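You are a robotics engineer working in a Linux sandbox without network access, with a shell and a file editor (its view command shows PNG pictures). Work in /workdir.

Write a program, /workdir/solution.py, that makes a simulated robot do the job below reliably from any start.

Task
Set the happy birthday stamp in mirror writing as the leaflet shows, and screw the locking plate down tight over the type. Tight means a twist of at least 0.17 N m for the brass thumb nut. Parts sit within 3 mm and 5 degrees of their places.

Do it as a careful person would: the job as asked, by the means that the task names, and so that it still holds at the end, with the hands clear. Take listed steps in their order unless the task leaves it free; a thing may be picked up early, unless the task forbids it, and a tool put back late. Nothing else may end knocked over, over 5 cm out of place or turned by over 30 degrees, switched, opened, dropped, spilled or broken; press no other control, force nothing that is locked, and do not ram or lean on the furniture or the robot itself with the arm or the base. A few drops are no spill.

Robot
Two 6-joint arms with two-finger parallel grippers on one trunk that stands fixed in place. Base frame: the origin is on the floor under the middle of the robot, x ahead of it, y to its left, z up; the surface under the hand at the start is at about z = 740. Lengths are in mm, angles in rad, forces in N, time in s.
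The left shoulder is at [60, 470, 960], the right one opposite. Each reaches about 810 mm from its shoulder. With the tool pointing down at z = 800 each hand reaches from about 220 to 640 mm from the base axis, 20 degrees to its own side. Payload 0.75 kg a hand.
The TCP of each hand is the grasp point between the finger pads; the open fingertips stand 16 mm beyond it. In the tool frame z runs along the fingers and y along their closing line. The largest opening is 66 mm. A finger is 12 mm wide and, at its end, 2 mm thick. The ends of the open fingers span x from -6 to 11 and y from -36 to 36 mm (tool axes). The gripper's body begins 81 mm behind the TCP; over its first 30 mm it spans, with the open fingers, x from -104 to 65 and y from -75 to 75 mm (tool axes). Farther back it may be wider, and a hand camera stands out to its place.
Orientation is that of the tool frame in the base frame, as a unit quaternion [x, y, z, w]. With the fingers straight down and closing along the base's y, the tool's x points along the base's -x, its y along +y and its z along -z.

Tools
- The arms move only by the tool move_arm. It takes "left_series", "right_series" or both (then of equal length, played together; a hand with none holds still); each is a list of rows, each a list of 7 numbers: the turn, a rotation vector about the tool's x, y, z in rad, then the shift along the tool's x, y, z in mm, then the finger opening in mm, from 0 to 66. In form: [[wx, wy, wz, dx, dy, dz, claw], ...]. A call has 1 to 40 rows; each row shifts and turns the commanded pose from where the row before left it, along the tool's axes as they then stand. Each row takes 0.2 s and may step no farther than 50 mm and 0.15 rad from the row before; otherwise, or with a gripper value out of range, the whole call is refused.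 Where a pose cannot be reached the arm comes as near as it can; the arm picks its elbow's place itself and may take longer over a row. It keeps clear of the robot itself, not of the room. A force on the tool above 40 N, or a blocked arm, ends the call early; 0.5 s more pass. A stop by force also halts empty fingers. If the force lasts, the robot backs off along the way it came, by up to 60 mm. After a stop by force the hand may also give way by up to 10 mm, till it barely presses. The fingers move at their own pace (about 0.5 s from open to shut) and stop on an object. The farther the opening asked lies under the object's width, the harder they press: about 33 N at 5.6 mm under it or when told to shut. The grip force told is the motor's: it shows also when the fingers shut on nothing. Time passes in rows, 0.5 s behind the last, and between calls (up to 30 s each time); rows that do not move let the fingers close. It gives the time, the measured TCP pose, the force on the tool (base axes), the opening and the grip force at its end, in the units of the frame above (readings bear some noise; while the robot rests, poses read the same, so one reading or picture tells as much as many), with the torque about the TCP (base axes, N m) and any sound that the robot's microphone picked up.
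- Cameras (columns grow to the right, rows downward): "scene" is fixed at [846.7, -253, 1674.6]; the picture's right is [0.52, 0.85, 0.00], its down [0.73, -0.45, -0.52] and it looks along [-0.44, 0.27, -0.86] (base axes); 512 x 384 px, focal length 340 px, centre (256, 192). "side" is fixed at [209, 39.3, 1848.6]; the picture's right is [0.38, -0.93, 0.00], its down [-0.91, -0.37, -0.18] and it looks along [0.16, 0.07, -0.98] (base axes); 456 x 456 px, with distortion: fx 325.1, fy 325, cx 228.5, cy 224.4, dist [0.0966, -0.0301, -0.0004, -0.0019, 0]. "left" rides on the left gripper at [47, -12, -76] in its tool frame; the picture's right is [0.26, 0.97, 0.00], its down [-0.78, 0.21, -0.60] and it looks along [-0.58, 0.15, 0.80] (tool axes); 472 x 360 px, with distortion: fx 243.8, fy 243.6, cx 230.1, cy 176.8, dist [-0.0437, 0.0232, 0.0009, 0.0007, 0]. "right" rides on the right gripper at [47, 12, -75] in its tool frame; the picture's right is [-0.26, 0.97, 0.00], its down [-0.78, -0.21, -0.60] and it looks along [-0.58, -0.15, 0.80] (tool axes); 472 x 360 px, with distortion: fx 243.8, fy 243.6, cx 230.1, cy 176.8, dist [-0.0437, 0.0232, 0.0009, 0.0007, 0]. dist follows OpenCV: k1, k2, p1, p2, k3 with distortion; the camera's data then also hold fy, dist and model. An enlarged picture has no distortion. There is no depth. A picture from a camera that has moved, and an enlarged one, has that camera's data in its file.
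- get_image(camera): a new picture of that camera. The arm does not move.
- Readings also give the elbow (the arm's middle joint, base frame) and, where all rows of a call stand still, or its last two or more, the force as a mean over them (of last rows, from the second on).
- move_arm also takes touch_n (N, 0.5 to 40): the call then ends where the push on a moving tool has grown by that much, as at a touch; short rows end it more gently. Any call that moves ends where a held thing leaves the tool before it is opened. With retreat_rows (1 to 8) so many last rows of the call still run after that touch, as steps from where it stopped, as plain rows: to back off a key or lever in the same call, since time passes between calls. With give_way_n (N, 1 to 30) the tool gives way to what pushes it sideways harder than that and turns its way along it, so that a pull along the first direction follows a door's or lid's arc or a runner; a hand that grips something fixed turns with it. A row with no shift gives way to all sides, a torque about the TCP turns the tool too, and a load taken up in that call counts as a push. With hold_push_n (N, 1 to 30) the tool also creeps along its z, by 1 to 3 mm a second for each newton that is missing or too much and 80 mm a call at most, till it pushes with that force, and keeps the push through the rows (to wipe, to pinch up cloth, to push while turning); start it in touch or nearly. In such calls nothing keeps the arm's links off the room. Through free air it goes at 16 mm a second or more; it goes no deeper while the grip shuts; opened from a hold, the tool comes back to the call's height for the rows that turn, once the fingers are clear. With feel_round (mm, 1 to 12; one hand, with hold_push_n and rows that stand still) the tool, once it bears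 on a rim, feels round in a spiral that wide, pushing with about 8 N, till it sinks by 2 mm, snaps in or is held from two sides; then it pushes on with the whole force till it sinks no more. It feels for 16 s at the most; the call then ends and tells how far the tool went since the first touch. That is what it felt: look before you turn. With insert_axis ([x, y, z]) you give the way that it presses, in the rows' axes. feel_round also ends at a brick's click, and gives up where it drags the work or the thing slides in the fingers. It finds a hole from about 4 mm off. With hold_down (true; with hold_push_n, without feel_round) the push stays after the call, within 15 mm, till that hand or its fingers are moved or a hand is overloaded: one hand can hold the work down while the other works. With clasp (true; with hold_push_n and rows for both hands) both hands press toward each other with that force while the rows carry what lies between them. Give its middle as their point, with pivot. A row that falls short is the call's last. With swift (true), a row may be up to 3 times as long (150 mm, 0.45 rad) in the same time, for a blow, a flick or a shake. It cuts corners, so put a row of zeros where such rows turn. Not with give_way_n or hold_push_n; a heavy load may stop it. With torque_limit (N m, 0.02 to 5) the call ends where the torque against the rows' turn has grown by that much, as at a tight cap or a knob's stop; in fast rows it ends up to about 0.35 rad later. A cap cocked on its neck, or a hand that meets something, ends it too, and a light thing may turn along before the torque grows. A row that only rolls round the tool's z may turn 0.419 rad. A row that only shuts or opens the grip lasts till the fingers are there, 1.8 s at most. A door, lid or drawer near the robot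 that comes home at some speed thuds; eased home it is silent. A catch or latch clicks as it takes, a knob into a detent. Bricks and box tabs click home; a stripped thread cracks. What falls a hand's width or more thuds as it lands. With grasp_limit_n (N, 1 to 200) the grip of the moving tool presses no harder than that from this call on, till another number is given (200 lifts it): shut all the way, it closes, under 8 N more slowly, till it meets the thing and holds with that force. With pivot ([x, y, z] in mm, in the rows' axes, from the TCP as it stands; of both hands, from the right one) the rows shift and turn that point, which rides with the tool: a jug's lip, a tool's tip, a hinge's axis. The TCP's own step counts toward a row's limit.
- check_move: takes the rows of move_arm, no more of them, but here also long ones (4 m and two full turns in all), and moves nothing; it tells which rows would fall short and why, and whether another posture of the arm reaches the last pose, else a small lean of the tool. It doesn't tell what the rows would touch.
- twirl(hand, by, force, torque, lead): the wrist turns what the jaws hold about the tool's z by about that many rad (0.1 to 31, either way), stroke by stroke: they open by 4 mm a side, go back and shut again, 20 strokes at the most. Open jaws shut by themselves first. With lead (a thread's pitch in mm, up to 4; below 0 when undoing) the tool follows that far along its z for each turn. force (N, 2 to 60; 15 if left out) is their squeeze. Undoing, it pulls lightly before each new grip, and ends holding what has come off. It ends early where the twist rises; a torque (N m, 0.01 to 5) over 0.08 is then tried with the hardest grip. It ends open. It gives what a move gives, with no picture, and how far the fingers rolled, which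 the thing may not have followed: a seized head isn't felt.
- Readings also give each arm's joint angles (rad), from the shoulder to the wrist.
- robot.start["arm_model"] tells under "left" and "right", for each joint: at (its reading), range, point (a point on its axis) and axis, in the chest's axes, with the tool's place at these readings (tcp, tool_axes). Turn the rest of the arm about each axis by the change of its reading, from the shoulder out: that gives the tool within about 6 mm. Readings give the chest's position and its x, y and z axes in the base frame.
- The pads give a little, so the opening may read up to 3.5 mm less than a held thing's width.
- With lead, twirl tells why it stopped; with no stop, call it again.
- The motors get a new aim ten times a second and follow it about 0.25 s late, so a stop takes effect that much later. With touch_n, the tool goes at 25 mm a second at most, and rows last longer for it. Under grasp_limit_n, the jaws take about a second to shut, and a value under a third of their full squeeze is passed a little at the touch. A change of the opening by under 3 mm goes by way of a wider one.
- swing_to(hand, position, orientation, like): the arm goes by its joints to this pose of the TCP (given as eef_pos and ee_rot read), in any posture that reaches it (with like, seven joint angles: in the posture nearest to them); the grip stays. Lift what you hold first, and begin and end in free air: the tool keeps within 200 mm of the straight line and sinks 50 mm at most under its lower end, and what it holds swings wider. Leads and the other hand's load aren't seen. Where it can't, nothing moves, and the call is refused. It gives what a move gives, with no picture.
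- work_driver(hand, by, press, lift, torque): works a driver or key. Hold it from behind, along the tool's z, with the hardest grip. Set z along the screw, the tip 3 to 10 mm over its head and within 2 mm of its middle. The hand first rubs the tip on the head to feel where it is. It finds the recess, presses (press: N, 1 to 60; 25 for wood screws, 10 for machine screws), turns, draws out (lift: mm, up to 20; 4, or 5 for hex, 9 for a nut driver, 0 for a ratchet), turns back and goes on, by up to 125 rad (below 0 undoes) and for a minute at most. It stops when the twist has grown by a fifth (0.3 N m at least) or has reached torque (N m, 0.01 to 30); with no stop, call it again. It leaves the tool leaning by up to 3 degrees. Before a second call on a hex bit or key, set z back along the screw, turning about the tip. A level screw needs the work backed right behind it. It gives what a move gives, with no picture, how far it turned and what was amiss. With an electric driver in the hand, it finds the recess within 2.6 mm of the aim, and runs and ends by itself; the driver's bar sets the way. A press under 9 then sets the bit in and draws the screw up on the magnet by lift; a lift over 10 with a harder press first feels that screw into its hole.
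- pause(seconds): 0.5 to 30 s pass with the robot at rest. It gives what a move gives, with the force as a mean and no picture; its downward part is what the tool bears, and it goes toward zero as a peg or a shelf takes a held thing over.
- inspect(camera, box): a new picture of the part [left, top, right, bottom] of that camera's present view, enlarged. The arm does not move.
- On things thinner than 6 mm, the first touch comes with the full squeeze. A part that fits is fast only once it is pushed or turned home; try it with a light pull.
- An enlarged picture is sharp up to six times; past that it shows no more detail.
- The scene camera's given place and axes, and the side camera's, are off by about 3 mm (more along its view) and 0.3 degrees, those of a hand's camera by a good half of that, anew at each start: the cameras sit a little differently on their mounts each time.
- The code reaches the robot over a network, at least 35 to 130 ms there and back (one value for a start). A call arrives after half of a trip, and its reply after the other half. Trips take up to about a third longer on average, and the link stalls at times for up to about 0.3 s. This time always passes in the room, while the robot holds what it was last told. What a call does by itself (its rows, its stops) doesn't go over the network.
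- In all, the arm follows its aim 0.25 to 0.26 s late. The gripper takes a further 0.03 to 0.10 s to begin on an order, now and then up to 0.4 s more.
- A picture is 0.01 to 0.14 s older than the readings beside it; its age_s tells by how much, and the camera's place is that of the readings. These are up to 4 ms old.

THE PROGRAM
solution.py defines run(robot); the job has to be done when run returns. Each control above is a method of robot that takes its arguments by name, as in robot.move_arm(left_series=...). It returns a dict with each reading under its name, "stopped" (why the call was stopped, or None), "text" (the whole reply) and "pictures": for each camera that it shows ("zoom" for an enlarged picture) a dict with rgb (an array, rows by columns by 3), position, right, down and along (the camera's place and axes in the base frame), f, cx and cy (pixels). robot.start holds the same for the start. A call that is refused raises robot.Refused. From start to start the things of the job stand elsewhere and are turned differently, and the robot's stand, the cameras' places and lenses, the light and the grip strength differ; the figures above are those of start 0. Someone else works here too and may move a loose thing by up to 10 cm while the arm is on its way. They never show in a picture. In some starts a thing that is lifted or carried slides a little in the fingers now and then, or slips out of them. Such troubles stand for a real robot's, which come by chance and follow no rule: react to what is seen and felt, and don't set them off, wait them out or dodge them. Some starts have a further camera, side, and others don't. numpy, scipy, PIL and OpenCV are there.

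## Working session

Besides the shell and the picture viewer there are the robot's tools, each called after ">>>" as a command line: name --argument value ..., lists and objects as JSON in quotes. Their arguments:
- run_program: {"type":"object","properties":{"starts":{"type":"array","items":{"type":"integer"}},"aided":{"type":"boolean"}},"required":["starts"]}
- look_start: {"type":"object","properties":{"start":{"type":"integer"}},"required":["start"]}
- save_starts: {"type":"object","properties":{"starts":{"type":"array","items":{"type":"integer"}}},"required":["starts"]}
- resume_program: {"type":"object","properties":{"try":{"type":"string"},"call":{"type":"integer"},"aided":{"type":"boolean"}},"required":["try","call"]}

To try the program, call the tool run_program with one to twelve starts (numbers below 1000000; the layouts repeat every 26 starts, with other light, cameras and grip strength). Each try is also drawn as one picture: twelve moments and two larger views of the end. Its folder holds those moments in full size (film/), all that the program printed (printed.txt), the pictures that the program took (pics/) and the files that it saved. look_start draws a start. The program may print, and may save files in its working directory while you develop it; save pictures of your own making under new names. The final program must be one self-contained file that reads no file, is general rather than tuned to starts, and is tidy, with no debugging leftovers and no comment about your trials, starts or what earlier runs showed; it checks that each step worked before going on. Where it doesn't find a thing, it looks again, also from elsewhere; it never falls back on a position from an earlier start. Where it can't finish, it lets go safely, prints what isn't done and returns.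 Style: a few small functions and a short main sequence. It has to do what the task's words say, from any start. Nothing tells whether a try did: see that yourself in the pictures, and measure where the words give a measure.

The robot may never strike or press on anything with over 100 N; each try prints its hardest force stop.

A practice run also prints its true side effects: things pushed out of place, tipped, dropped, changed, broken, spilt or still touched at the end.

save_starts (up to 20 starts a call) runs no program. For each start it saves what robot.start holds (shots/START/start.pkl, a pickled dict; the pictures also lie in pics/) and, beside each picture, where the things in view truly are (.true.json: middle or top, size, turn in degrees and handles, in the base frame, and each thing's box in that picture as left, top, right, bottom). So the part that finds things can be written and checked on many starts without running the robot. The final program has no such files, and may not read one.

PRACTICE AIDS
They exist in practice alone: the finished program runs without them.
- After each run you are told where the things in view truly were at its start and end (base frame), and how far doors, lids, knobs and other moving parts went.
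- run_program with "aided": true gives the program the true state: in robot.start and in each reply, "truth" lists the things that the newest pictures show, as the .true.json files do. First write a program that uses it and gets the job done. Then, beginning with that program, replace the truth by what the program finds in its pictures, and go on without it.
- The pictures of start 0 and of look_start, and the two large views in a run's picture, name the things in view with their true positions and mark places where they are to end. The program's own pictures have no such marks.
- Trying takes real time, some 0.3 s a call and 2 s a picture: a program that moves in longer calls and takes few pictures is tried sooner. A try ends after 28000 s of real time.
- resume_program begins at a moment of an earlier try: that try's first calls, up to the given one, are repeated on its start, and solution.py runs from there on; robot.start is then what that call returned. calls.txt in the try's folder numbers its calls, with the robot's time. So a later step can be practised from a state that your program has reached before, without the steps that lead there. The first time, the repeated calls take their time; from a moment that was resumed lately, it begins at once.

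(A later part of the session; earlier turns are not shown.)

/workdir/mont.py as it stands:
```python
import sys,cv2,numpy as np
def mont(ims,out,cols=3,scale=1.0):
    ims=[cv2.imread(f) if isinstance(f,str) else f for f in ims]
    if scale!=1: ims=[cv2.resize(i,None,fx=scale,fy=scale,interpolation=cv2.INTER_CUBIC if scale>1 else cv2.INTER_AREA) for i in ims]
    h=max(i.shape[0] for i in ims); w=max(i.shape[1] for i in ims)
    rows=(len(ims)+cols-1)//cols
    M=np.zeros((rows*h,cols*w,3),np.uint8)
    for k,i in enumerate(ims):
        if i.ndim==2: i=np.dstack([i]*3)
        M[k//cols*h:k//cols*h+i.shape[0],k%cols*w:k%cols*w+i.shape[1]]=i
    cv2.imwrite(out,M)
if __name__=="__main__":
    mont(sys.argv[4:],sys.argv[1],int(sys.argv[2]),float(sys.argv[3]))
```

View /workdir/v/a.png

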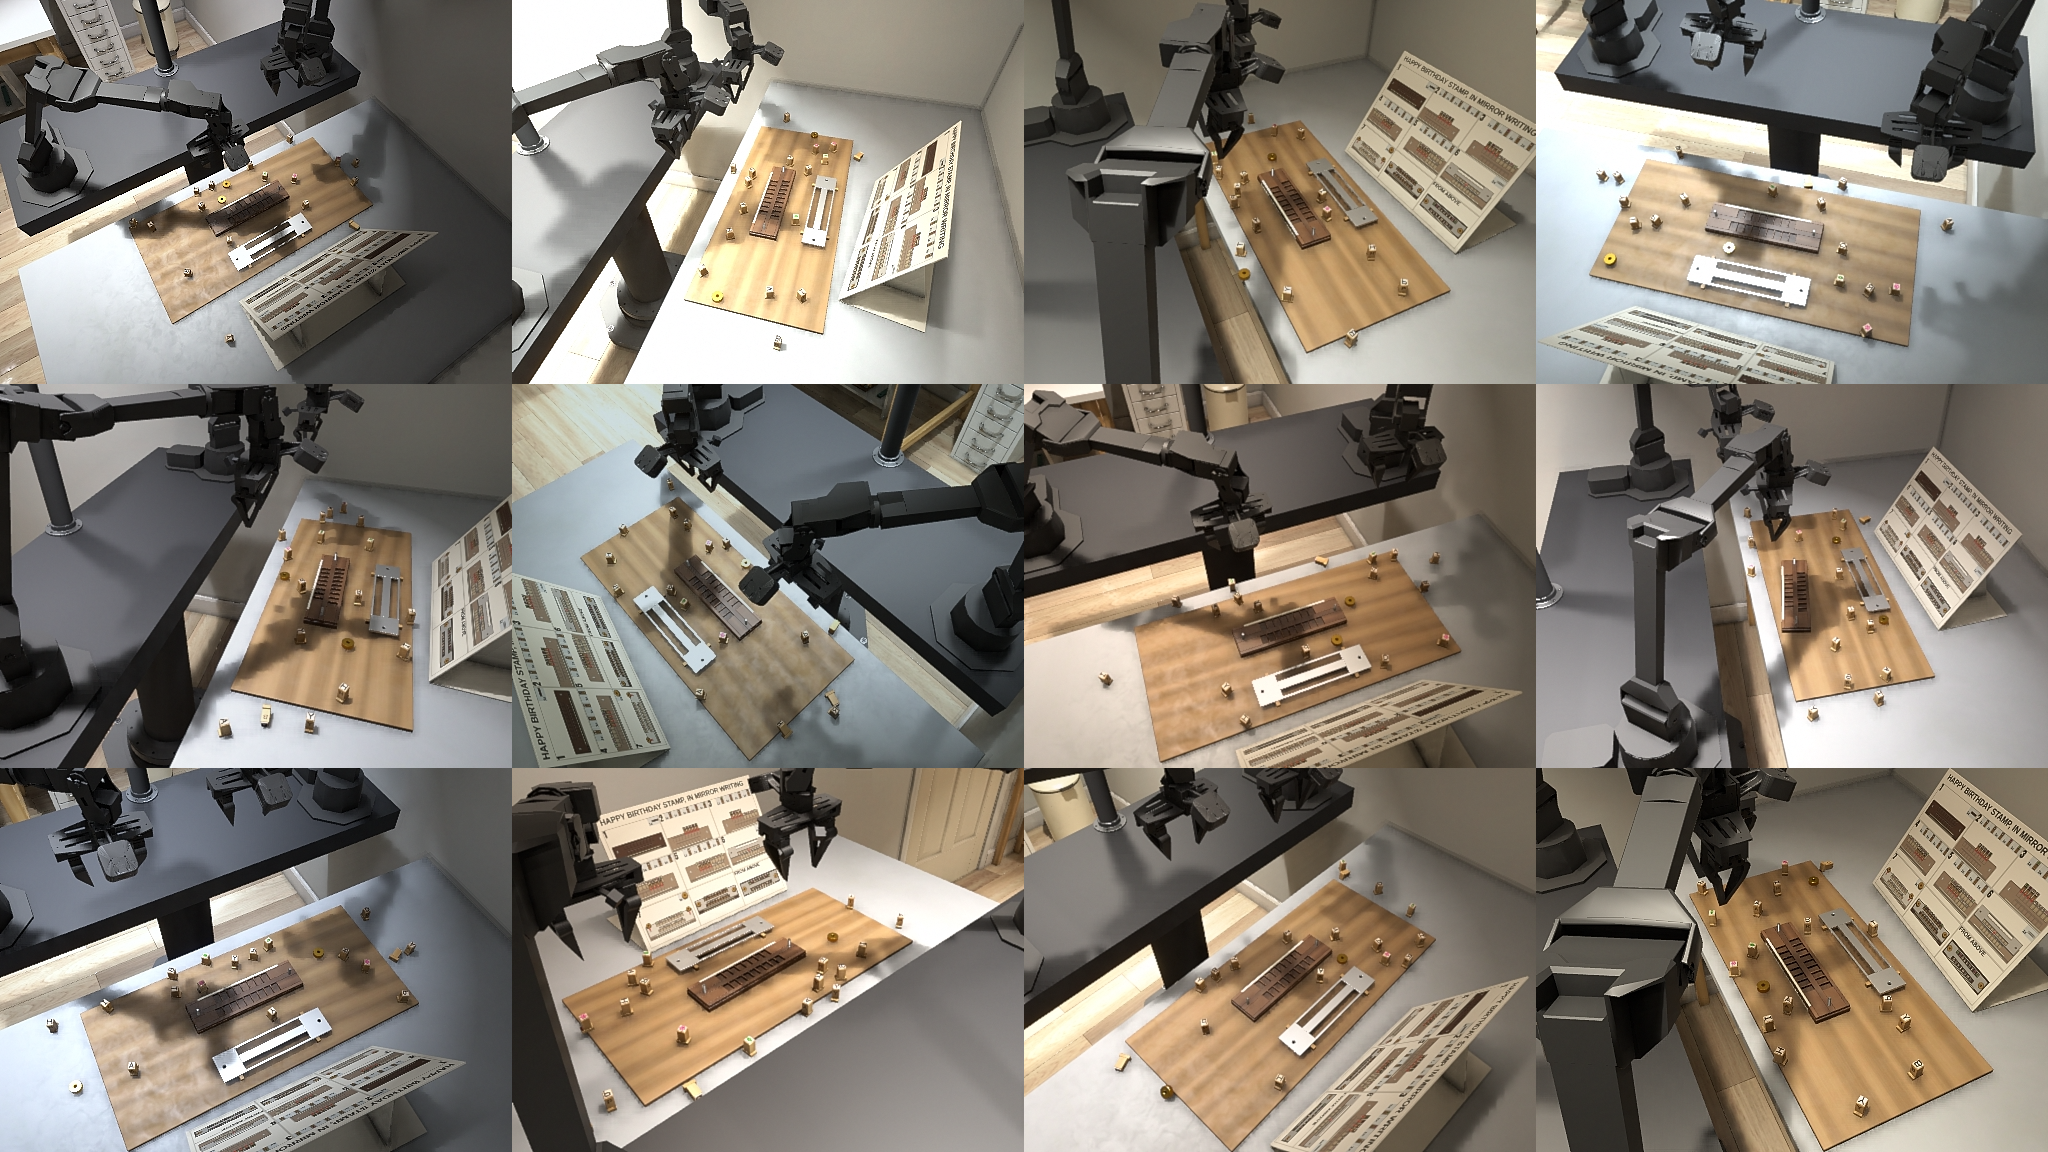

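```bash
cd /workdir; python3 mont.py v/a.png 4 1 $(for i in 12 13 14 15 16 17 18 19 26 27 28 29; do echo shots/$i/pics/000_scene.png; done); python3 - <<'E'
import json,glob,pickle
import numpy as np
P=[]
for s in list(range(20))+list(range(26,38)):
    T={}
    for f in glob.glob(f'shots/{s}/pics/*.true.json'):
        for t in json.load(open(f))['things']:
            T[(t['name'],tuple(t['centre']))]=t
    d=pickle.load(open(f'shots/{s}/start.pkl','rb'))
    c=np.array([t['centre'] for t in T.values()])
    D=np.linalg.norm(c[1:,None,:2]-c[None,1:,:2],axis=2)+np.eye(15)*999
    print(s,c.min(0),c.max(0),'mind',D.min().round(), d['pictures']['left']['f'],d['pictures']['left']['rgb'].shape,d['pictures']['right']['f'],d['pictures']['scene']['rgb'].shape,'dist' in d['pictures']['scene'], d['pictures']['side']['position'],d['pictures']['side']['f'],d['pictures']['side']['rgb'].shape, c[0])
E
```

```text
0 [ 250. -293.  755.] [628. 377. 768.] mind 51.0 243.8 (360, 472, 3) 243.8 (384, 512, 3) False [ 209.    39.3 1848.6] 325.1 (456, 456, 3) [410. -15. 768.]
1 [ 356. -349.  747.] [725. 436. 768.] mind 39.0 243.8 (360, 472, 3) 243.8 (384, 512, 3) False [ 286.9   21.2 1861. ] 369.8 (456, 456, 3) [510.  35. 768.]
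2 [ 303. -317.  757.] [607. 453. 768.] mind 61.0 243.8 (360, 472, 3) 243.8 (384, 512, 3) False [ 706.6  -15.  2150.1] 587.7 (456, 456, 3) [460.  35. 768.]
3 [ 299. -345.  757.] [642. 435. 768.] mind 47.0 243.8 (360, 472, 3) 243.8 (384, 512, 3) False [  -6.9 -127.1 2167.8] 531.6 (456, 456, 3) [460.  35. 768.]
4 [ 300. -346.  749.] [643. 462. 768.] mind 54.0 243.8 (360, 472, 3) 243.8 (384, 512, 3) False [ 224.8   -5.9 1874. ] 385.2 (456, 456, 3) [460.  35. 768.]
5 [ 255. -402.  747.] [591. 375. 768.] mind 30.0 243.8 (360, 472, 3) 243.8 (384, 512, 3) False [ 109.9  237.8 2156.4] 609.3 (456, 456, 3) [410. -15. 768.]
6 [ 298. -380.  747.] [638. 465. 768.] mind 49.0 243.8 (360, 472, 3) 243.8 (384, 512, 3) False [ 138.4  -25.1 1805.9] 385.3 (456, 456, 3) [460.  35. 768.]
7 [ 300. -390.  747.] [684. 362. 768.] mind 62.0 243.8 (360, 472, 3) 243.8 (384, 512, 3) False [ 727.2  -55.8 1800.7] 428.3 (456, 456, 3) [397. -36. 768.]
8 [ 336. -413.  747.] [626. 394. 768.] mind 36.0 243.8 (360, 472, 3) 243.8 (384, 512, 3) False [ 215.    53.1 1801.8] 395.3 (456, 456, 3) [460. -15. 768.]
9 [ 253. -386.  747.] [583. 363. 768.] mind 41.0 243.8 (360, 472, 3) 243.8 (384, 512, 3) False [ 216.1  -59.5 1786.6] 470.8 (456, 456, 3) [422.   3. 768.]
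10 [ 321. -387.  747.] [642. 375. 768.] mind 26.0 243.8 (360, 472, 3) 243.8 (384, 512, 3) False [ 265.7   64.4 1805.3] 476.1 (456, 456, 3) [460. -15. 768.]
11 [ 321. -297.  749.] [658. 338. 768.] mind 62.0 243.8 (360, 472, 3) 243.8 (384, 512, 3) False [ 424.7  -85.9 1786.8] 461.8 (456, 456, 3) [445.  13. 768.]
12 [ 332. -337.  757.] [633. 337. 768.] mind 48.0 243.8 (360, 472, 3) 243.8 (384, 512, 3) False [ 257.7  -50.9 1788.2] 364.0 (456, 456, 3) [416. -36. 768.]
13 [ 305. -351.  757.] [640. 372. 768.] mind 48.0 243.8 (360, 472, 3) 243.8 (384, 512, 3) False [  82.7 -185.9 2147.4] 609.3 (456, 456, 3) [460. -15. 768.]
14 [ 342. -402.  749.] [611. 396. 768.] mind 25.0 243.8 (360, 472, 3) 243.8 (384, 512, 3) False [ 722.7   20.7 1769. ] 437.4 (456, 456, 3) [460. -15. 768.]
15 [ 300. -351.  757.] [632. 402. 768.] mind 45.0 243.8 (360, 472, 3) 243.8 (384, 512, 3) False [ 181.9 -221.  1789.3] 376.4 (456, 456, 3) [482. 100. 768.]
16 [ 248. -309.  747.] [527. 363. 768.] mind 55.0 243.8 (360, 472, 3) 243.8 (384, 512, 3) False [ 189.6  312.1 1734.8] 428.5 (456, 456, 3) [410. -15. 768.]
17 [ 294. -323.  747.] [635. 495. 768.] mind 52.0 243.8 (360, 472, 3) 243.8 (384, 512, 3) False [ 107.   322.8 2156.2] 600.7 (456, 456, 3) [460.  85. 768.]
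18 [ 300. -294.  747.] [688. 437. 768.] mind 51.0 243.8 (360, 472, 3) 243.8 (384, 512, 3) False [ 696.5  138.8 1780.1] 451.3 (456, 456, 3) [460.  35. 768.]
19 [ 297. -159.  757.] [660. 473. 768.] mind 40.0 243.8 (360, 472, 3) 243.8 (384, 512, 3) False [ 100.2  312.5 2130.2] 609.3 (456, 456, 3) [460.  85. 768.]
26 [ 250. -293.  755.] [628. 377. 768.] mind 51.0 243.8 (360, 472, 3) 243.8 (384, 512, 3) False [ 627.2 -248.  2153.9] 609.3 (456, 456, 3) [410. -15. 768.]
27 [ 356. -349.  747.] [725. 435. 768.] mind 39.0 243.8 (360, 472, 3) 243.8 (384, 512, 3) False [ 330.2  221.6 1855.3] 368.0 (456, 456, 3) [510.  35. 768.]
28 [ 303. -317.  757.] [607. 453. 768.] mind 61.0 243.8 (360, 472, 3) 243.8 (384, 512, 3) False [ -30.5  215.7 2099.3] 609.3 (456, 456, 3) [460.  35. 768.]
29 [ 299. -345.  757.] [642. 435. 768.] mind 47.0 243.8 (360, 472, 3) 243.8 (384, 512, 3) False [ 250.1   29.3 1878.6] 392.2 (456, 456, 3) [460.  35. 768.]
30 [ 300. -346.  749.] [643. 462. 768.] mind 54.0 243.8 (360, 472, 3) 243.8 (384, 512, 3) False [  59.4  223.8 2182.1] 508.7 (456, 456, 3) [460.  35. 768.]
31 [ 255. -402.  747.] [591. 375. 768.] mind 30.0 243.8 (360, 472, 3) 243.8 (384, 512, 3) False [ 231.8   54.6 1844.4] 414.1 (456, 456, 3) [410. -15. 768.]
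32 [ 298. -380.  747.] [638. 465. 768.] mind 49.0 243.8 (360, 472, 3) 243.8 (384, 512, 3) False [ 191.6   -4.7 1820.9] 387.5 (456, 456, 3) [460.  35. 768.]
33 [ 300. -391.  747.] [684. 362. 768.] mind 62.0 243.8 (360, 472, 3) 243.8 (384, 512, 3) False [ 186.2 -315.2 1790.3] 401.3 (456, 456, 3) [397. -36. 768.]
34 [ 336. -413.  747.] [626. 393. 768.] mind 35.0 243.8 (360, 472, 3) 243.8 (384, 512, 3) False [  10.5   80.4 2102.8] 548.2 (456, 456, 3) [460. -15. 768.]
35 [ 253. -386.  747.] [583. 363. 768.] mind 41.0 243.8 (360, 472, 3) 243.8 (384, 512, 3) False [  10.7 -138.8 2096.4] 609.3 (456, 456, 3) [422.   3. 768.]
36 [ 321. -387.  747.] [642. 375. 768.] mind 26.0 243.8 (360, 472, 3) 243.8 (384, 512, 3) False [ 246.2 -262.8 1766.6] 458.5 (456, 456, 3) [460. -15. 768.]
37 [ 321. -297.  749.] [658. 338. 768.] mind 62.0 243.8 (360, 472, 3) 243.8 (384, 512, 3) False [  15.  -248.3 2041. ] 609.3 (456, 456, 3) [445.  13. 768.]
```

View /workdir/v/a.png

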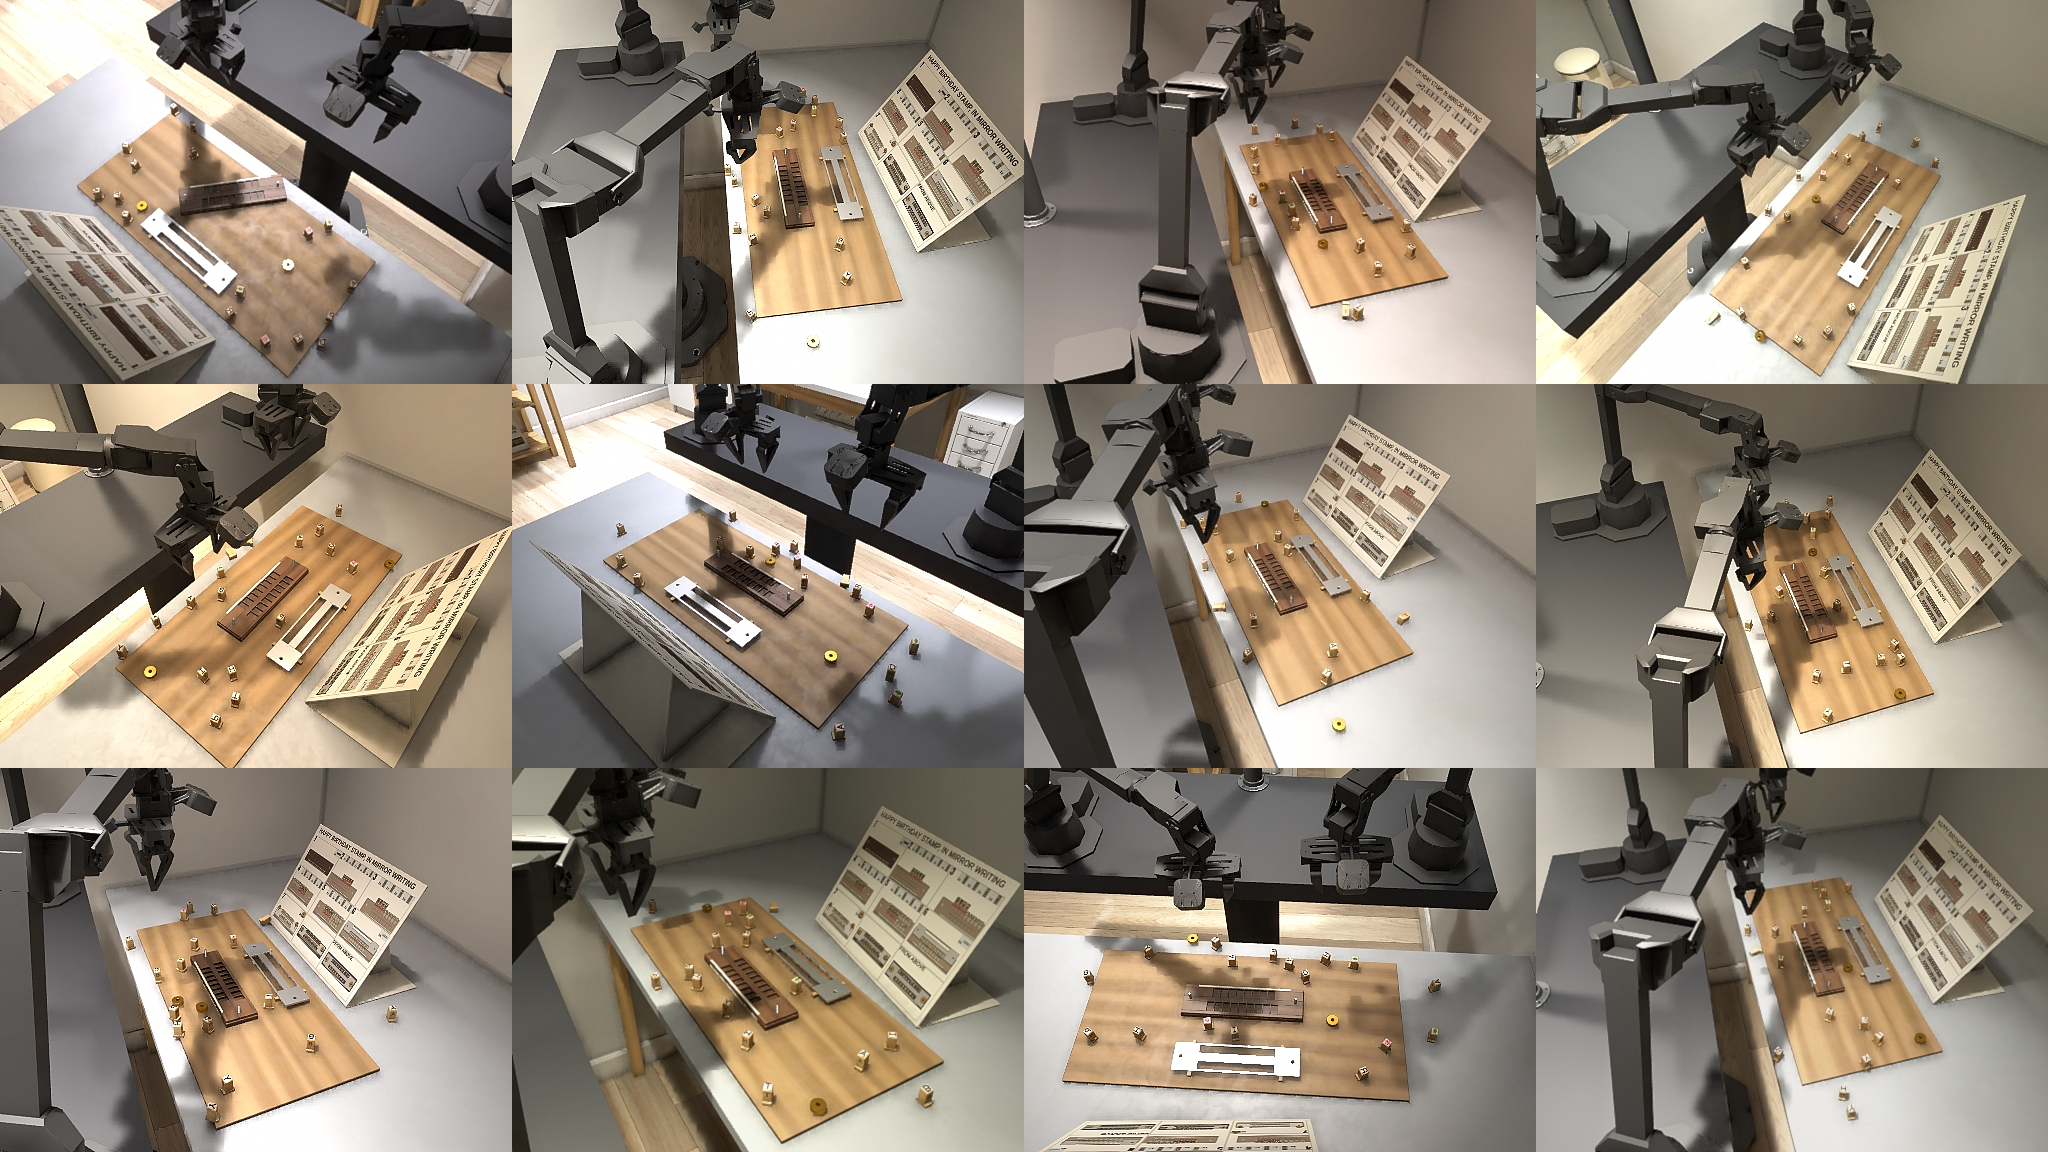

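```bash
cd /workdir; cat > an1.py <<'E'
import json,glob,pickle,cv2
import numpy as np
from scipy.optimize import least_squares
from scipy.spatial.transform import Rotation as Ro
np.set_printoptions(precision=2,suppress=True,linewidth=200)
import itertools
C=np.array(list(itertools.product([-.5,.5],repeat=3)))
for s in list(range(20))+list(range(26,38)):
    d=pickle.load(open(f'shots/{s}/start.pkl','rb'))
    for cam in ['left','right','scene']:
        p=d['pictures'][cam]
        T=[t for t in json.load(open(f'shots/{s}/pics/000_{cam}.true.json'))['things'] if 'box' in t and t['tilt']==0]
        if len(T)<6: continue
        R0=np.array([p['right'],p['down'],p['along']]).T
        K=np.array([[p['f'],0,p['cx']],[0,p.get('fy',p['f']),p['cy']],[0,0,1]])
        def res(x):
            R=Ro.from_rotvec(x[3:]).as_matrix()@R0; c=p['position']+x[:3]
            o=[]
            for t in T:
                P=(C*t['size'])@Ro.from_euler('z',t['yaw'],degrees=True).as_matrix().T+t['centre']
                u=cv2.projectPoints((P-c)@R,np.zeros(3),np.zeros(3),K,p.get('dist',np.zeros(5)))[0][:,0]
                o+=list(np.r_[u.min(0),u.max(0)]-t['box'])
            return np.array(o)
        r=least_squares(res,np.zeros(6),x_scale=[1,1,1,.003,.003,.003],loss='soft_l1')
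        print(s,cam,len(T),r.x[:3],np.degrees(r.x[3:]),np.std(r.fun).round(2), np.std(res(np.zeros(6))).round(2))
E
python3 an1.py | head -60
```

```text
0 left 11 [-6.82 11.21  9.83] [-2.26 -0.56 -5.55] 3.08 14.23
0 right 8 [ 6.17 -2.84  9.09] [1.93 3.78 0.53] 2.77 11.38
0 scene 15 [-10.32  17.97  24.9 ] [-1.   -1.13  0.51] 0.94 1.06
1 left 10 [10.09 11.96 19.29] [-2.76  1.86  1.12] 1.39 4.76
1 right 10 [-0.74  5.68 11.52] [ 1.79 -0.81  3.1 ] 15.46 24.0
1 scene 15 [-3.9   6.23 13.12] [-0.82 -0.19  0.23] 0.98 1.61
2 left 6 [ 96.84 129.5   31.69] [-21.6   18.17   2.23] 19.84 96.96
2 right 11 [ 5.2  -3.83 20.54] [3.55 4.64 2.76] 6.53 24.52
2 scene 15 [-6.13  1.01  8.53] [-0.45  0.02  0.18] 1.23 2.13
3 left 6 [ 36.19 177.82 -11.33] [-24.42   5.44  -2.71] 9.48 65.91
3 right 10 [ 4.89 -2.89  6.71] [-1.26  0.6   0.33] 3.15 6.04
3 scene 16 [-26.5  -11.77  22.01] [ 0.27 -1.78 -0.42] 1.07 1.26
4 left 10 [ 1.88 13.09 19.09] [-5.95  2.09  3.04] 2.25 10.07
4 right 8 [2.65 0.68 8.77] [3.01 2.38 0.46] 2.99 16.77
4 scene 15 [-0.41 -6.57 11.15] [-0.19 -0.02  0.19] 1.02 1.11
5 right 8 [ 16.1  -16.85  24.24] [ 3.92  6.01 -0.19] 1.74 9.86
5 scene 13 [  5.1  -16.55  19.64] [1.01 0.   0.09] 1.01 1.4
6 left 8 [88.69 86.5  43.62] [-13.15  11.28  -4.55] 4.2 27.8
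6 right 8 [ 9.9  -8.99 20.4 ] [ 3.84  4.34 -1.1 ] 2.69 9.77
6 scene 15 [-9.44 -1.1  15.28] [-0.14 -0.59 -0.3 ] 1.17 1.73
7 left 9 [17.88 11.76 18.18] [-0.76  2.17 -0.07] 1.28 2.05
7 scene 13 [-7.17  5.41 14.86] [-0.82  0.43  0.04] 0.94 4.09
8 left 12 [15.95  3.06 14.38] [-0.52  4.08 -0.99] 10.14 10.74
8 right 10 [ 30.11 -18.49   8.33] [-1.4   5.22  0.13] 2.74 11.08
8 scene 15 [-26.26  -4.9   16.02] [ 0.41 -2.13 -0.69] 1.12 2.07
9 left 6 [ 23.21 135.04 -21.  ] [-25.93   6.01  -3.22] 9.2 134.46
9 right 8 [10.48  0.03 14.17] [ 0.29 -1.67 -0.08] 4.85 8.07
9 scene 15 [-5.49  1.37  7.63] [0.4  0.51 0.12] 1.43 2.62
10 left 11 [ 0.74 -3.42  8.2 ] [-1.53 -0.17  0.37] 2.29 7.65
10 right 7 [14.84 -1.95 24.29] [ 0.88  4.43 -0.17] 11.69 13.82
10 scene 14 [ 0.55  8.07 20.89] [-0.81 -0.54  0.09] 1.22 1.5
11 left 8 [ 1.27 53.84 24.77] [-10.24   1.26   2.46] 3.13 15.09
11 right 9 [ 6.94 -1.69 12.48] [2.02 2.62 5.36] 7.0 20.01
11 scene 15 [-7.07  0.54 20.08] [-0.76  0.57  0.26] 1.33 4.32
12 left 10 [10.47  5.05 17.14] [-2.24 -0.55 -0.29] 5.29 11.65
12 right 8 [18.66 -2.03 33.15] [ 2.16  6.61 -3.68] 1.56 8.46
12 scene 16 [-11.39 -14.72  19.7 ] [ 0.84 -0.49 -0.06] 1.07 2.6
13 left 13 [1.6  6.47 9.17] [-2.7   1.3  -0.06] 5.67 11.2
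13 right 11 [-1.89 -3.25 14.42] [4.66 2.91 0.99] 3.9 25.7
13 scene 15 [ 0.82 10.7  18.16] [-0.78  0.4   0.12] 1.03 1.21
14 left 7 [ 25.93 112.02  40.75] [-18.     5.19  -1.63] 6.52 50.89
14 right 11 [ 6.84 -3.81  9.23] [1.94 1.31 0.1 ] 7.6 11.01
14 scene 15 [-4.88 -3.   18.01] [-0.49 -0.2   0.09] 0.96 1.22
15 left 8 [ 8.8  13.37 15.82] [-3.23  1.43 -0.22] 1.84 5.07
15 right 8 [  4.65 -15.58  11.71] [2.18 0.85 1.78] 11.16 15.95
15 scene 16 [-5.5   6.81 21.54] [-0.95 -0.46 -0.04] 1.06 1.25
16 left 7 [5.66 5.73 6.77] [-1.32  0.93 -0.33] 5.47 7.91
16 scene 14 [-16.05   3.98  27.77] [-1.1  -1.76 -0.09] 1.11 1.84
17 right 8 [ 2.88 -8.37 10.5 ] [2.71 3.29 1.45] 4.55 15.7
17 scene 15 [-1.53  0.79 21.44] [ 0.18 -0.94 -0.32] 1.23 1.59
18 left 10 [11.59  6.35  6.81] [ 2.62  1.1  -4.04] 2.01 8.22
18 right 8 [3.12 8.05 7.25] [-2.98 -2.59  7.77] 17.74 23.1
18 scene 13 [-4.    0.14  9.92] [0.04 0.2  0.1 ] 1.11 1.2
19 left 8 [ 4.8  31.87 20.15] [-2.9   2.89  3.17] 2.07 11.36
19 right 9 [  7.14 -11.18  18.87] [2.89 1.27 2.38] 1.57 7.08
19 scene 14 [ 0.26  4.65 22.1 ] [-0.3   0.28 -0.05] 1.06 1.63
26 left 8 [31.92 44.46 20.62] [-7.44  5.6  -7.62] 10.95 39.09
26 right 10 [ 17.97 -13.77  18.28] [2.9  5.28 1.64] 2.69 9.5
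26 scene 15 [-5.64 -1.54 13.92] [-0.41 -0.48 -0.23] 1.09 2.3
27 left 9 [  0.48 136.81 -41.46] [-20.11  -3.48  -6.74] 9.84 29.6
```

```bash
cd /workdir; cat > solution.py <<'E'
import numpy as np, time, pickle
from scipy.spatial.transform import Rotation as Ro
np.set_printoptions(precision=2,suppress=True,linewidth=200)
DOWN=np.diag([-1.,1,-1])
def run(robot):
    st=robot.start
    h="right"
    log=[]
    def pose(r): return np.array(r[h+"_eef_pos"]),Ro.from_quat(r[h+"_ee_rot"]).as_matrix()
    def mv(rows,**k):
        t=time.time()
        r=robot.move_arm(**{h+"_series":rows},**k)
        p,R=pose(r)
        print("mv",np.array(rows)[:,:6].sum(0),"->",p,np.degrees(Ro.from_matrix(R@DOWN.T).as_rotvec()),r[h+"_contact_force"],r["t"],r["stopped"],list(r["pictures"]),round(time.time()-t,2))
        return r
    r=mv([[0,0,0,0,0,0,66]]); print(r["text"]); print(r.keys())
    for i in range(3): r=mv([[0,0,0,0,0,0,66]])
    r=mv([[0,0,0,-20,10,30,66]]*3)
    for i in range(2): r=mv([[0,0,0,0,0,0,66]])
    for ax in (3,4,5):
        for d in [1]*6+[-1]*8+[3,-3,3,-3]:
            row=[0]*6+[66]; row[ax]=d
            r=mv([row])
    t=time.time(); robot.get_image(camera=h); print("img",time.time()-t)
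    t=time.time(); robot.inspect(camera=h,box=[100,50,336,230]); print("zoom",time.time()-t)
    t=time.time(); r=robot.pause(seconds=0.5); print("pause",time.time()-t, r["text"])
    r=robot.check_move(right_series=[[0,0,0,-500,0,0,66]]); print(r)
    for g in (30,16,0):
        r=mv([[0,0,0,0,0,0,g]]); print(r[h+"_finger_gap"],r[h+"_grip_force"])
        robot.get_image(camera=h)
    print([a for a in dir(robot) if not a.startswith("_")])
E
```

```text
(no output)
```

>>> run_program --starts '[0]'

```text
start 0: the program ran to its end; ended at 54 s after 71 calls; force stops 0; side effects: none; picture: runs/005_start0/film.png
truly, at the start (base frame, mm): greeting stamp holder middle [410.0, -15.0, 768.0], turned -90.0 degrees; leaf type middle [345.0, 86.0, 766.0], turned -137.0 degrees; flower type middle [418.0, 324.0, 766.0], turned 56.0 degrees; letter h type middle [508.0, 321.0, 766.0], turned 2.0 degrees; letter a type middle [450.0, 377.0, 757.0], turned 92.0 degrees; letter p type middle [286.0, -76.0, 766.0], turned 42.0 degrees; letter p type middle [339.0, -137.0, 766.0], turned 25.0 degrees; letter y type middle [323.0, -293.0, 766.0], turned -84.0 degrees; flower type middle [400.0, 162.0, 766.0], turned 42.0 degrees; leaf type middle [628.0, 224.0, 755.0], turned -82.0 degrees; letter b type middle [504.0, -262.0, 766.0], turned 144.0 degrees; letter i type middle [481.0, -119.0, 766.0], turned -117.0 degrees; letter r type middle [250.0, 247.0, 757.0], turned 103.0 degrees; letter t type middle [497.0, 137.0, 766.0], turned 172.0 degrees; letter h type middle [281.0, -127.0, 766.0], turned 63.0 degrees; letter d type middle [284.0, 67.0, 766.0], turned 171.0 degrees
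truly, at the end (base frame, mm): greeting stamp holder middle [410.0, -15.0, 768.0], turned -90.0 degrees; leaf type middle [345.0, 86.0, 766.0], turned -137.0 degrees; flower type middle [418.0, 324.0, 766.0], turned 56.0 degrees; letter h type middle [508.0, 321.0, 766.0], turned 2.0 degrees; letter a type middle [450.0, 377.0, 757.0], turned 92.0 degrees; letter p type middle [286.0, -76.0, 766.0], turned 42.0 degrees; letter p type middle [339.0, -137.0, 766.0], turned 25.0 degrees; letter y type middle [323.0, -293.0, 766.0], turned -84.0 degrees; flower type middle [400.0, 162.0, 766.0], turned 42.0 degrees; leaf type middle [628.0, 224.0, 755.0], turned -82.0 degrees; letter b type middle [504.0, -262.0, 766.0], turned 144.0 degrees; letter i type middle [481.0, -119.0, 766.0], turned -117.0 degrees; letter r type middle [250.0, 247.0, 757.0], turned 103.0 degrees; letter t type middle [497.0, 137.0, 766.0], turned 172.0 degrees; letter h type middle [281.0, -127.0, 766.0], turned 63.0 degrees; letter d type middle [284.0, 67.0, 766.0], turned 171.0 degrees
.9 None [] 0.46
mv [ 0  0  0  0  0 -1] -> [404.9 -28.  857.2] [-1.95  1.49  0.46] [-1.2, -1.4, -2.4] 42.7 None [] 0.45
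mv [ 0  0  0  0  0 -1] -> [405.  -27.9 857.4] [-1.95  1.49  0.46] [1.6, 2.9, -1.1] 43.5 None [] 0.42
mv [ 0  0  0  0  0 -1] -> [405.1 -27.9 857.6] [-1.83  1.49  0.46] [0.9, 0.6, -1.2] 44.3 None [] 0.41
mv [ 0  0  0  0  0 -1] -> [404.5 -28.5 857.9] [-1.95  1.6   0.46] [0.7, 0.1, -1.3] 45.1 None [] 0.73
mv [ 0  0  0  0  0 -1] -> [404.9 -28.4 859.4] [-1.95  1.6   0.46] [-0.6, -0.9, -1.4] 45.9 None [] 0.46
mv [0 0 0 0 0 3] -> [405.9 -27.3 859.2] [-1.6   1.26  0.46] [3.2, 4.4, 0.3] 46.7 None [] 0.46
mv [ 0  0  0  0  0 -3] -> [405.6 -27.7 859.3] [-1.72  1.37  0.46] [3.5, 3.9, -1.9] 47.5 None [] 0.51
mv [0 0 0 0 0 3] -> [405.8 -27.6 859.4] [-1.6   1.26  0.46] [2.7, 4.8, -0.6] 48.2 None [] 0.53
mv [ 0  0  0  0  0 -3] -> [405.2 -28.3 859.5] [-1.95  1.49  0.34] [-0.6, 1.0, -0.8] 49.1 None [] 0.44
img 0.9417734146118164
zoom 0.836754560470581
pause 0.5645177364349365 t: 50.4
left_eef_pos: [307.6, 176.4, 1060.8]
left_ee_rot: [0.001, 1.0, 0.007, -0.007]
left_contact_force: [0.3, 0.8, 0.0]
left_mean force: [-0.22, 0.06, 0.21]
left_wrist_torque: [-0.01, -0.02, -0.03]
left_finger_gap: 65.8
left_grip_force: 0.1
left_joint angles: [0.869, 0.098, 0.0, 1.449, 0.002, 1.618, 0.866]
left_elbow: [117.1, 398.9, 1252.7]
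right_eef_pos: [405.0, -28.7, 860.0]
right_ee_rot: [-0.003, 1.0, -0.018, -0.014]
right_contact_force: [-0.6, -0.5, -0.8]
right_mean force: [-0.44, -0.32, -1.03]
right_wrist_torque: [0.01, -0.02, -0.01]
right_finger_gap: 66.0
right_grip_force: 0.1
right_joint angles: [0.908, 0.899, 0.0, 0.808, 0.002, 1.48, 0.899]
right_elbow: [227.2, -258.4, 1098.8]
chest position: [0.1, 0.1, 959.9]
chest axes: [[1.0, 0.0, 0.0], [0.0, 1.0, 0.0], [0.0, 0.0, 1.0]]
{'stopped': None, 'text': 'right hand would fall short: row 1 (row 1: joint 2 at its end (1 is at the shoulder); short by 457.0 mm and 0.0 rad; no clear posture reaches the last pose from here)', 'right hand would fall short': 'row 1 (row 1: joint 2 at its end (1 is at the shoulder); short by 457.0 mm and 0.0 rad; no clear posture reaches the last pose from here)', 'pictures': {}}
mv [0 0 0 0 0 0] -> [405.9 -28.7 862.6] [-1.95  1.37  0.46] [0.1, -0.4, -0.8] 51.5 None [] 0.54
29.8 0.0
mv [0 0 0 0 0 0] -> [405.5 -28.3 862.8] [-1.83  1.49  0.34] [1.0, 0.7, -0.3] 52.6 None [] 0.52
16.1 0.0
mv [0 0 0 0 0 0] -> [406.8 -27.5 862.9] [-1.6   1.15  0.46] [2.8, 4.5, -0.2] 53.7 None [] 0.51
0.1 25.5
['Refused', 'start']
```

```bash
cd /workdir; d=$(ls -d runs/* | tail -1); cat $d/printed.txt; ls $d/pics | wc -l
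```

```text
mv [0 0 0 0 0 0] -> [347.5 -55.3 959. ] [-1.15  0.69  0.34] [0.0, 0.9, -0.8] 0.8 None [] 0.52
t: 0.8
left_eef_pos: [307.0, 176.3, 1060.8]
left_ee_rot: [0.002, 1.0, 0.007, -0.006]
left_contact_force: [-0.1, 0.3, -0.2]
left_mean force: [-0.22, 0.12, -0.16]
left_wrist_torque: [0.0, -0.02, 0.01]
left_finger_gap: 65.8
left_grip_force: 0.0
left_joint angles: [0.871, 0.096, 0.0, 1.449, 0.0, 1.616, 0.867]
left_elbow: [115.4, 401.8, 1251.6]
right_eef_pos: [347.5, -55.3, 959.0]
right_ee_rot: [-0.003, 1.0, -0.01, -0.006]
right_contact_force: [0.0, 0.9, -0.8]
right_mean force: [0.19, 0.19, -0.09]
right_wrist_torque: [-0.01, -0.05, 0.02]
right_finger_gap: 66.0
right_grip_force: 0.1
right_joint angles: [0.965, 0.56, 0.0, 1.089, 0.0, 1.515, 0.958]
right_elbow: [179.4, -298.5, 1183.7]
right joints allow a turn about the tool's z of: [2.094, -4.014]
chest position: [0.1, 0.1, 959.9]
chest axes: [[1.0, 0.0, 0.0], [0.0, 1.0, 0.0], [0.0, 0.0, 1.0]]
dict_keys(['stopped', 'text', 't', 'left_eef_pos', 'left_ee_rot', 'left_contact_force', 'left_mean force', 'left_wrist_torque', 'left_finger_gap', 'left_grip_force', 'left_joint angles', 'left_elbow', 'right_eef_pos', 'right_ee_rot', 'right_contact_force', 'right_mean force', 'right_wrist_torque', 'right_finger_gap', 'right_grip_force', 'right_joint angles', 'right_elbow', "right joints allow a turn about the tool's z of", 'chest position', 'chest axes', 'pictures'])
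mv [0 0 0 0 0 0] -> [347.5 -55.3 959. ] [-1.15  0.69  0.34] [0.2, 0.9, -0.1] 1.6 None [] 0.45
mv [0 0 0 0 0 0] -> [347.5 -55.3 959. ] [-1.15  0.69  0.34] [0.3, -0.6, -0.5] 2.4 None [] 0.43
mv [0 0 0 0 0 0] -> [347.5 -55.3 959. ] [-1.15  0.69  0.34] [-0.6, -0.4, 0.5] 3.2 None [] 0.54
mv [  0   0   0 -60  30  90] -> [404.4 -25.8 870.7] [-1.15  0.8   0.23] [-3.3, -2.1, 0.0] 4.4 None [] 0.63
mv [0 0 0 0 0 0] -> [405.2 -25.2 870.1] [-1.03  0.8   0.34] [-3.6, -4.1, 0.7] 5.2 None [] 0.46
mv [0 0 0 0 0 0] -> [405.2 -25.1 870.1] [-1.03  0.8   0.34] [-3.0, -3.6, 0.2] 6.0 None [] 0.67
mv [0 0 0 1 0 0] -> [405.5 -24.9 869.7] [-0.92  0.69  0.34] [0.9, 1.4, 2.0] 6.8 None [] 0.47
mv [0 0 0 1 0 0] -> [404.9 -25.5 867.4] [-1.15  0.8   0.34] [1.3, 2.3, -0.2] 7.6 None [] 0.46
mv [0 0 0 1 0 0] -> [404.3 -26.  865.8] [-1.26  0.92  0.34] [2.9, 2.1, 0.2] 8.4 None [] 0.39
mv [0 0 0 1 0 0] -> [403.8 -26.8 864. ] [-1.26  1.03  0.34] [2.3, 3.4, 0.2] 9.2 None [] 0.47
mv [0 0 0 1 0 0] -> [403.7 -26.8 864. ] [-1.26  1.03  0.34] [2.2, 1.8, -0.2] 10.0 None [] 0.45
mv [0 0 0 1 0 0] -> [402.7 -28.2 861.2] [-1.6   1.26  0.34] [3.6, 3.0, 0.2] 10.8 None [] 0.43
mv [ 0  0  0 -1  0  0] -> [402.6 -28.2 861.3] [-1.6   1.26  0.34] [2.3, 3.5, -0.1] 11.6 None [] 0.62
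mv [ 0  0  0 -1  0  0] -> [402.3 -28.5 861.4] [-1.72  1.26  0.34] [-1.0, -1.8, -1.7] 12.4 None [] 0.42
mv [ 0  0  0 -1  0  0] -> [402.5 -28.  862.5] [-1.72  1.26  0.34] [-0.4, -2.2, -0.3] 13.2 None [] 0.42
mv [ 0  0  0 -1  0  0] -> [402.8 -27.7 863.7] [-1.49  1.15  0.34] [-2.2, -3.1, -0.6] 14.0 None [] 0.43
mv [ 0  0  0 -1  0  0] -> [402.9 -27.6 863.9] [-1.49  1.15  0.34] [-1.3, -2.6, -0.7] 14.8 None [] 0.49
mv [ 0  0  0 -1  0  0] -> [404.  -26.6 866.3] [-1.26  1.03  0.34] [-1.6, -3.3, 0.0] 15.6 None [] 0.43
mv [ 0  0  0 -1  0  0] -> [404.6 -25.6 868.5] [-1.15  0.92  0.34] [-2.7, -3.7, 0.3] 16.4 None [] 0.47
mv [ 0  0  0 -1  0  0] -> [405.6 -24.7 869.7] [-1.03  0.8   0.34] [-2.3, -3.5, -0.8] 17.2 None [] 0.71
mv [0 0 0 3 0 0] -> [405.8 -24.3 868.7] [-0.92  0.69  0.34] [2.2, 2.5, 0.6] 18.0 None [] 0.48
mv [ 0  0  0 -3  0  0] -> [405.8 -24.4 868.6] [-0.92  0.69  0.34] [-0.3, 0.3, 0.4] 18.8 None [] 0.47
mv [0 0 0 3 0 0] -> [405.  -25.2 866.1] [-1.15  0.92  0.46] [2.4, 2.4, 0.5] 19.6 None [] 0.48
mv [ 0  0  0 -3  0  0] -> [405.  -25.5 867.7] [-1.26  1.03  0.46] [-2.8, -3.2, -0.9] 20.4 None [] 0.46
mv [0 0 0 0 1 0] -> [405.9 -24.4 869.7] [-1.03  0.8   0.46] [-3.3, -4.9, -0.2] 21.2 None [] 0.45
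mv [0 0 0 0 1 0] -> [406.  -24.4 869.6] [-1.03  0.8   0.46] [-3.2, -3.6, -0.3] 22.0 None [] 0.52
mv [0 0 0 0 1 0] -> [406.9 -23.2 869.8] [-1.03  0.8   0.46] [-2.8, -4.4, -0.2] 22.8 None [] 0.83
mv [0 0 0 0 1 0] -> [407.1 -23.  870.1] [-1.03  0.8   0.46] [-3.2, -3.9, -0.5] 23.6 None [] 0.41
mv [0 0 0 0 1 0] -> [407.8 -22.1 870.6] [-1.03  0.8   0.46] [-3.1, -5.0, -0.3] 24.4 None [] 0.49
mv [0 0 0 0 1 0] -> [407.8 -22.  870.6] [-1.03  0.8   0.46] [-2.8, -4.7, 0.6] 25.2 None [] 0.62
mv [ 0  0  0  0 -1  0] -> [407.8 -22.  870.2] [-1.03  0.8   0.46] [-3.3, -4.1, -1.0] 26.0 None [] 0.48
mv [ 0  0  0  0 -1  0] -> [408.3 -21.5 870.2] [-0.92  0.69  0.46] [0.3, 0.8, 0.2] 26.8 None [] 0.43
mv [ 0  0  0  0 -1  0] -> [407.8 -22.2 867.8] [-1.03  0.8   0.34] [1.9, 3.3, -0.5] 27.6 None [] 0.44
mv [ 0  0  0  0 -1  0] -> [407.9 -22.1 867.7] [-1.03  0.8   0.34] [1.1, 2.6, 0.8] 28.4 None [] 0.87
mv [ 0  0  0  0 -1  0] -> [406.9 -23.5 864.3] [-1.26  1.03  0.46] [1.6, 3.4, 0.4] 29.2 None [] 0.48
mv [ 0  0  0  0 -1  0] -> [406.4 -24.1 863.1] [-1.37  1.15  0.46] [2.9, 3.1, -0.5] 30.0 None [] 0.45
mv [ 0  0  0  0 -1  0] -> [405.8 -25.2 860.5] [-1.6   1.26  0.46] [3.7, 4.9, -0.6] 30.8 None [] 0.47
mv [ 0  0  0  0 -1  0] -> [404.8 -26.3 858.7] [-1.83  1.37  0.46] [4.4, 4.4, -1.3] 31.6 None [] 0.53
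mv [0 0 0 0 3 0] -> [405.3 -25.7 860.8] [-1.72  1.37  0.46] [-1.7, -1.7, -0.2] 32.4 None [] 0.63
mv [ 0  0  0  0 -3  0] -> [405.5 -25.5 860.3] [-1.6   1.26  0.46] [3.9, 4.4, 0.7] 33.1 None [] 0.43
mv [0 0 0 0 3 0] -> [405.5 -25.9 861.4] [-1.72  1.37  0.46] [-1.9, -2.4, -1.6] 33.9 None [] 0.94
mv [ 0  0  0  0 -3  0] -> [405.4 -26.1 859.1] [-1.72  1.26  0.46] [3.5, 4.9, -0.5] 34.7 None [] 0.44
mv [0 0 0 0 0 1] -> [405.2 -26.7 858.2] [-1.72  1.37  0.46] [4.2, 4.1, 0.1] 35.5 None [] 0.51
mv [0 0 0 0 0 1] -> [405.3 -26.7 858.2] [-1.72  1.37  0.46] [2.1, 3.4, -1.2] 36.4 None [] 0.61
mv [0 0 0 0 0 1] -> [405. -27. 856.] [-1.72  1.37  0.46] [3.5, 4.3, -0.3] 37.1 None [] 0.76
mv [0 0 0 0 0 1] -> [405.2 -26.9 856.1] [-1.72  1.26  0.46] [3.7, 4.1, -0.7] 37.9 None [] 0.41
mv [0 0 0 0 0 1] -> [405.4 -26.7 856.2] [-1.6   1.26  0.46] [2.1, 2.7, -0.2] 38.7 None [] 0.49
mv [0 0 0 0 0 1] -> [405.6 -26.9 856.2] [-1.49  1.15  0.46] [2.5, 2.9, -0.3] 39.5 None [] 0.78
mv [ 0  0  0  0  0 -1] -> [405.6 -26.9 856.3] [-1.49  1.15  0.46] [0.9, 2.3, -0.6] 40.3 None [] 0.44
mv [ 0  0  0  0  0 -1] -> [405.2 -27.1 855.6] [-1.72  1.26  0.46] [0.4, 1.9, 0.0] 41.1 None [] 0.48
mv [ 0  0  0  0  0 -1] -> [404.8 -28.  855.8] [-1.95  1.49  0.46] [-2.6, -0.6, -1.4] 41.9 None [] 0.46
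mv [ 0  0  0  0  0 -1] -> [404.9 -28.  857.2] [-1.95  1.49  0.46] [-1.2, -1.4, -2.4] 42.7 None [] 0.45
mv [ 0  0  0  0  0 -1] -> [405.  -27.9 857.4] [-1.95  1.49  0.46] [1.6, 2.9, -1.1] 43.5 None [] 0.42
mv [ 0  0  0  0  0 -1] -> [405.1 -27.9 857.6] [-1.83  1.49  0.46] [0.9, 0.6, -1.2] 44.3 None [] 0.41
mv [ 0  0  0  0  0 -1] -> [404.5 -28.5 857.9] [-1.95  1.6   0.46] [0.7, 0.1, -1.3] 45.1 None [] 0.73
mv [ 0  0  0  0  0 -1] -> [404.9 -28.4 859.4] [-1.95  1.6   0.46] [-0.6, -0.9, -1.4] 45.9 None [] 0.46
mv [0 0 0 0 0 3] -> [405.9 -27.3 859.2] [-1.6   1.26  0.46] [3.2, 4.4, 0.3] 46.7 None [] 0.46
mv [ 0  0  0  0  0 -3] -> [405.6 -27.7 859.3] [-1.72  1.37  0.46] [3.5, 3.9, -1.9] 47.5 None [] 0.51
mv [0 0 0 0 0 3] -> [405.8 -27.6 859.4] [-1.6   1.26  0.46] [2.7, 4.8, -0.6] 48.2 None [] 0.53
mv [ 0  0  0  0  0 -3] -> [405.2 -28.3 859.5] [-1.95  1.49  0.34] [-0.6, 1.0, -0.8] 49.1 None [] 0.44
img 0.9417734146118164
zoom 0.836754560470581
pause 0.5645177364349365 t: 50.4
left_eef_pos: [307.6, 176.4, 1060.8]
left_ee_rot: [0.001, 1.0, 0.007, -0.007]
left_contact_force: [0.3, 0.8, 0.0]
left_mean force: [-0.22, 0.06, 0.21]
left_wrist_torque: [-0.01, -0.02, -0.03]
left_finger_gap: 65.8
left_grip_force: 0.1
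left_joint angles: [0.869, 0.098, 0.0, 1.449, 0.002, 1.618, 0.866]
left_elbow: [117.1, 398.9, 1252.7]
right_eef_pos: [405.0, -28.7, 860.0]
right_ee_rot: [-0.003, 1.0, -0.018, -0.014]
right_contact_force: [-0.6, -0.5, -0.8]
right_mean force: [-0.44, -0.32, -1.03]
right_wrist_torque: [0.01, -0.02, -0.01]
right_finger_gap: 66.0
right_grip_force: 0.1
right_joint angles: [0.908, 0.899, 0.0, 0.808, 0.002, 1.48, 0.899]
right_elbow: [227.2, -258.4, 1098.8]
chest position: [0.1, 0.1, 959.9]
chest axes: [[1.0, 0.0, 0.0], [0.0, 1.0, 0.0], [0.0, 0.0, 1.0]]
{'stopped': None, 'text': 'right hand would fall short: row 1 (row 1: joint 2 at its end (1 is at the shoulder); short by 457.0 mm and 0.0 rad; no clear posture reaches the last pose from here)', 'right hand would fall short': 'row 1 (row 1: joint 2 at its end (1 is at the shoulder); short by 457.0 mm and 0.0 rad; no clear posture reaches the last pose from here)', 'pictures': {}}
mv [0 0 0 0 0 0] -> [405.9 -28.7 862.6] [-1.95  1.37  0.46] [0.1, -0.4, -0.8] 51.5 None [] 0.54
29.8 0.0
mv [0 0 0 0 0 0] -> [405.5 -28.3 862.8] [-1.83  1.49  0.34] [1.0, 0.7, -0.3] 52.6 None [] 0.52
16.1 0.0
mv [0 0 0 0 0 0] -> [406.8 -27.5 862.9] [-1.6   1.15  0.46] [2.8, 4.5, -0.2] 53.7 None [] 0.51
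0.1 25.5
['Refused', 'start']
18
```

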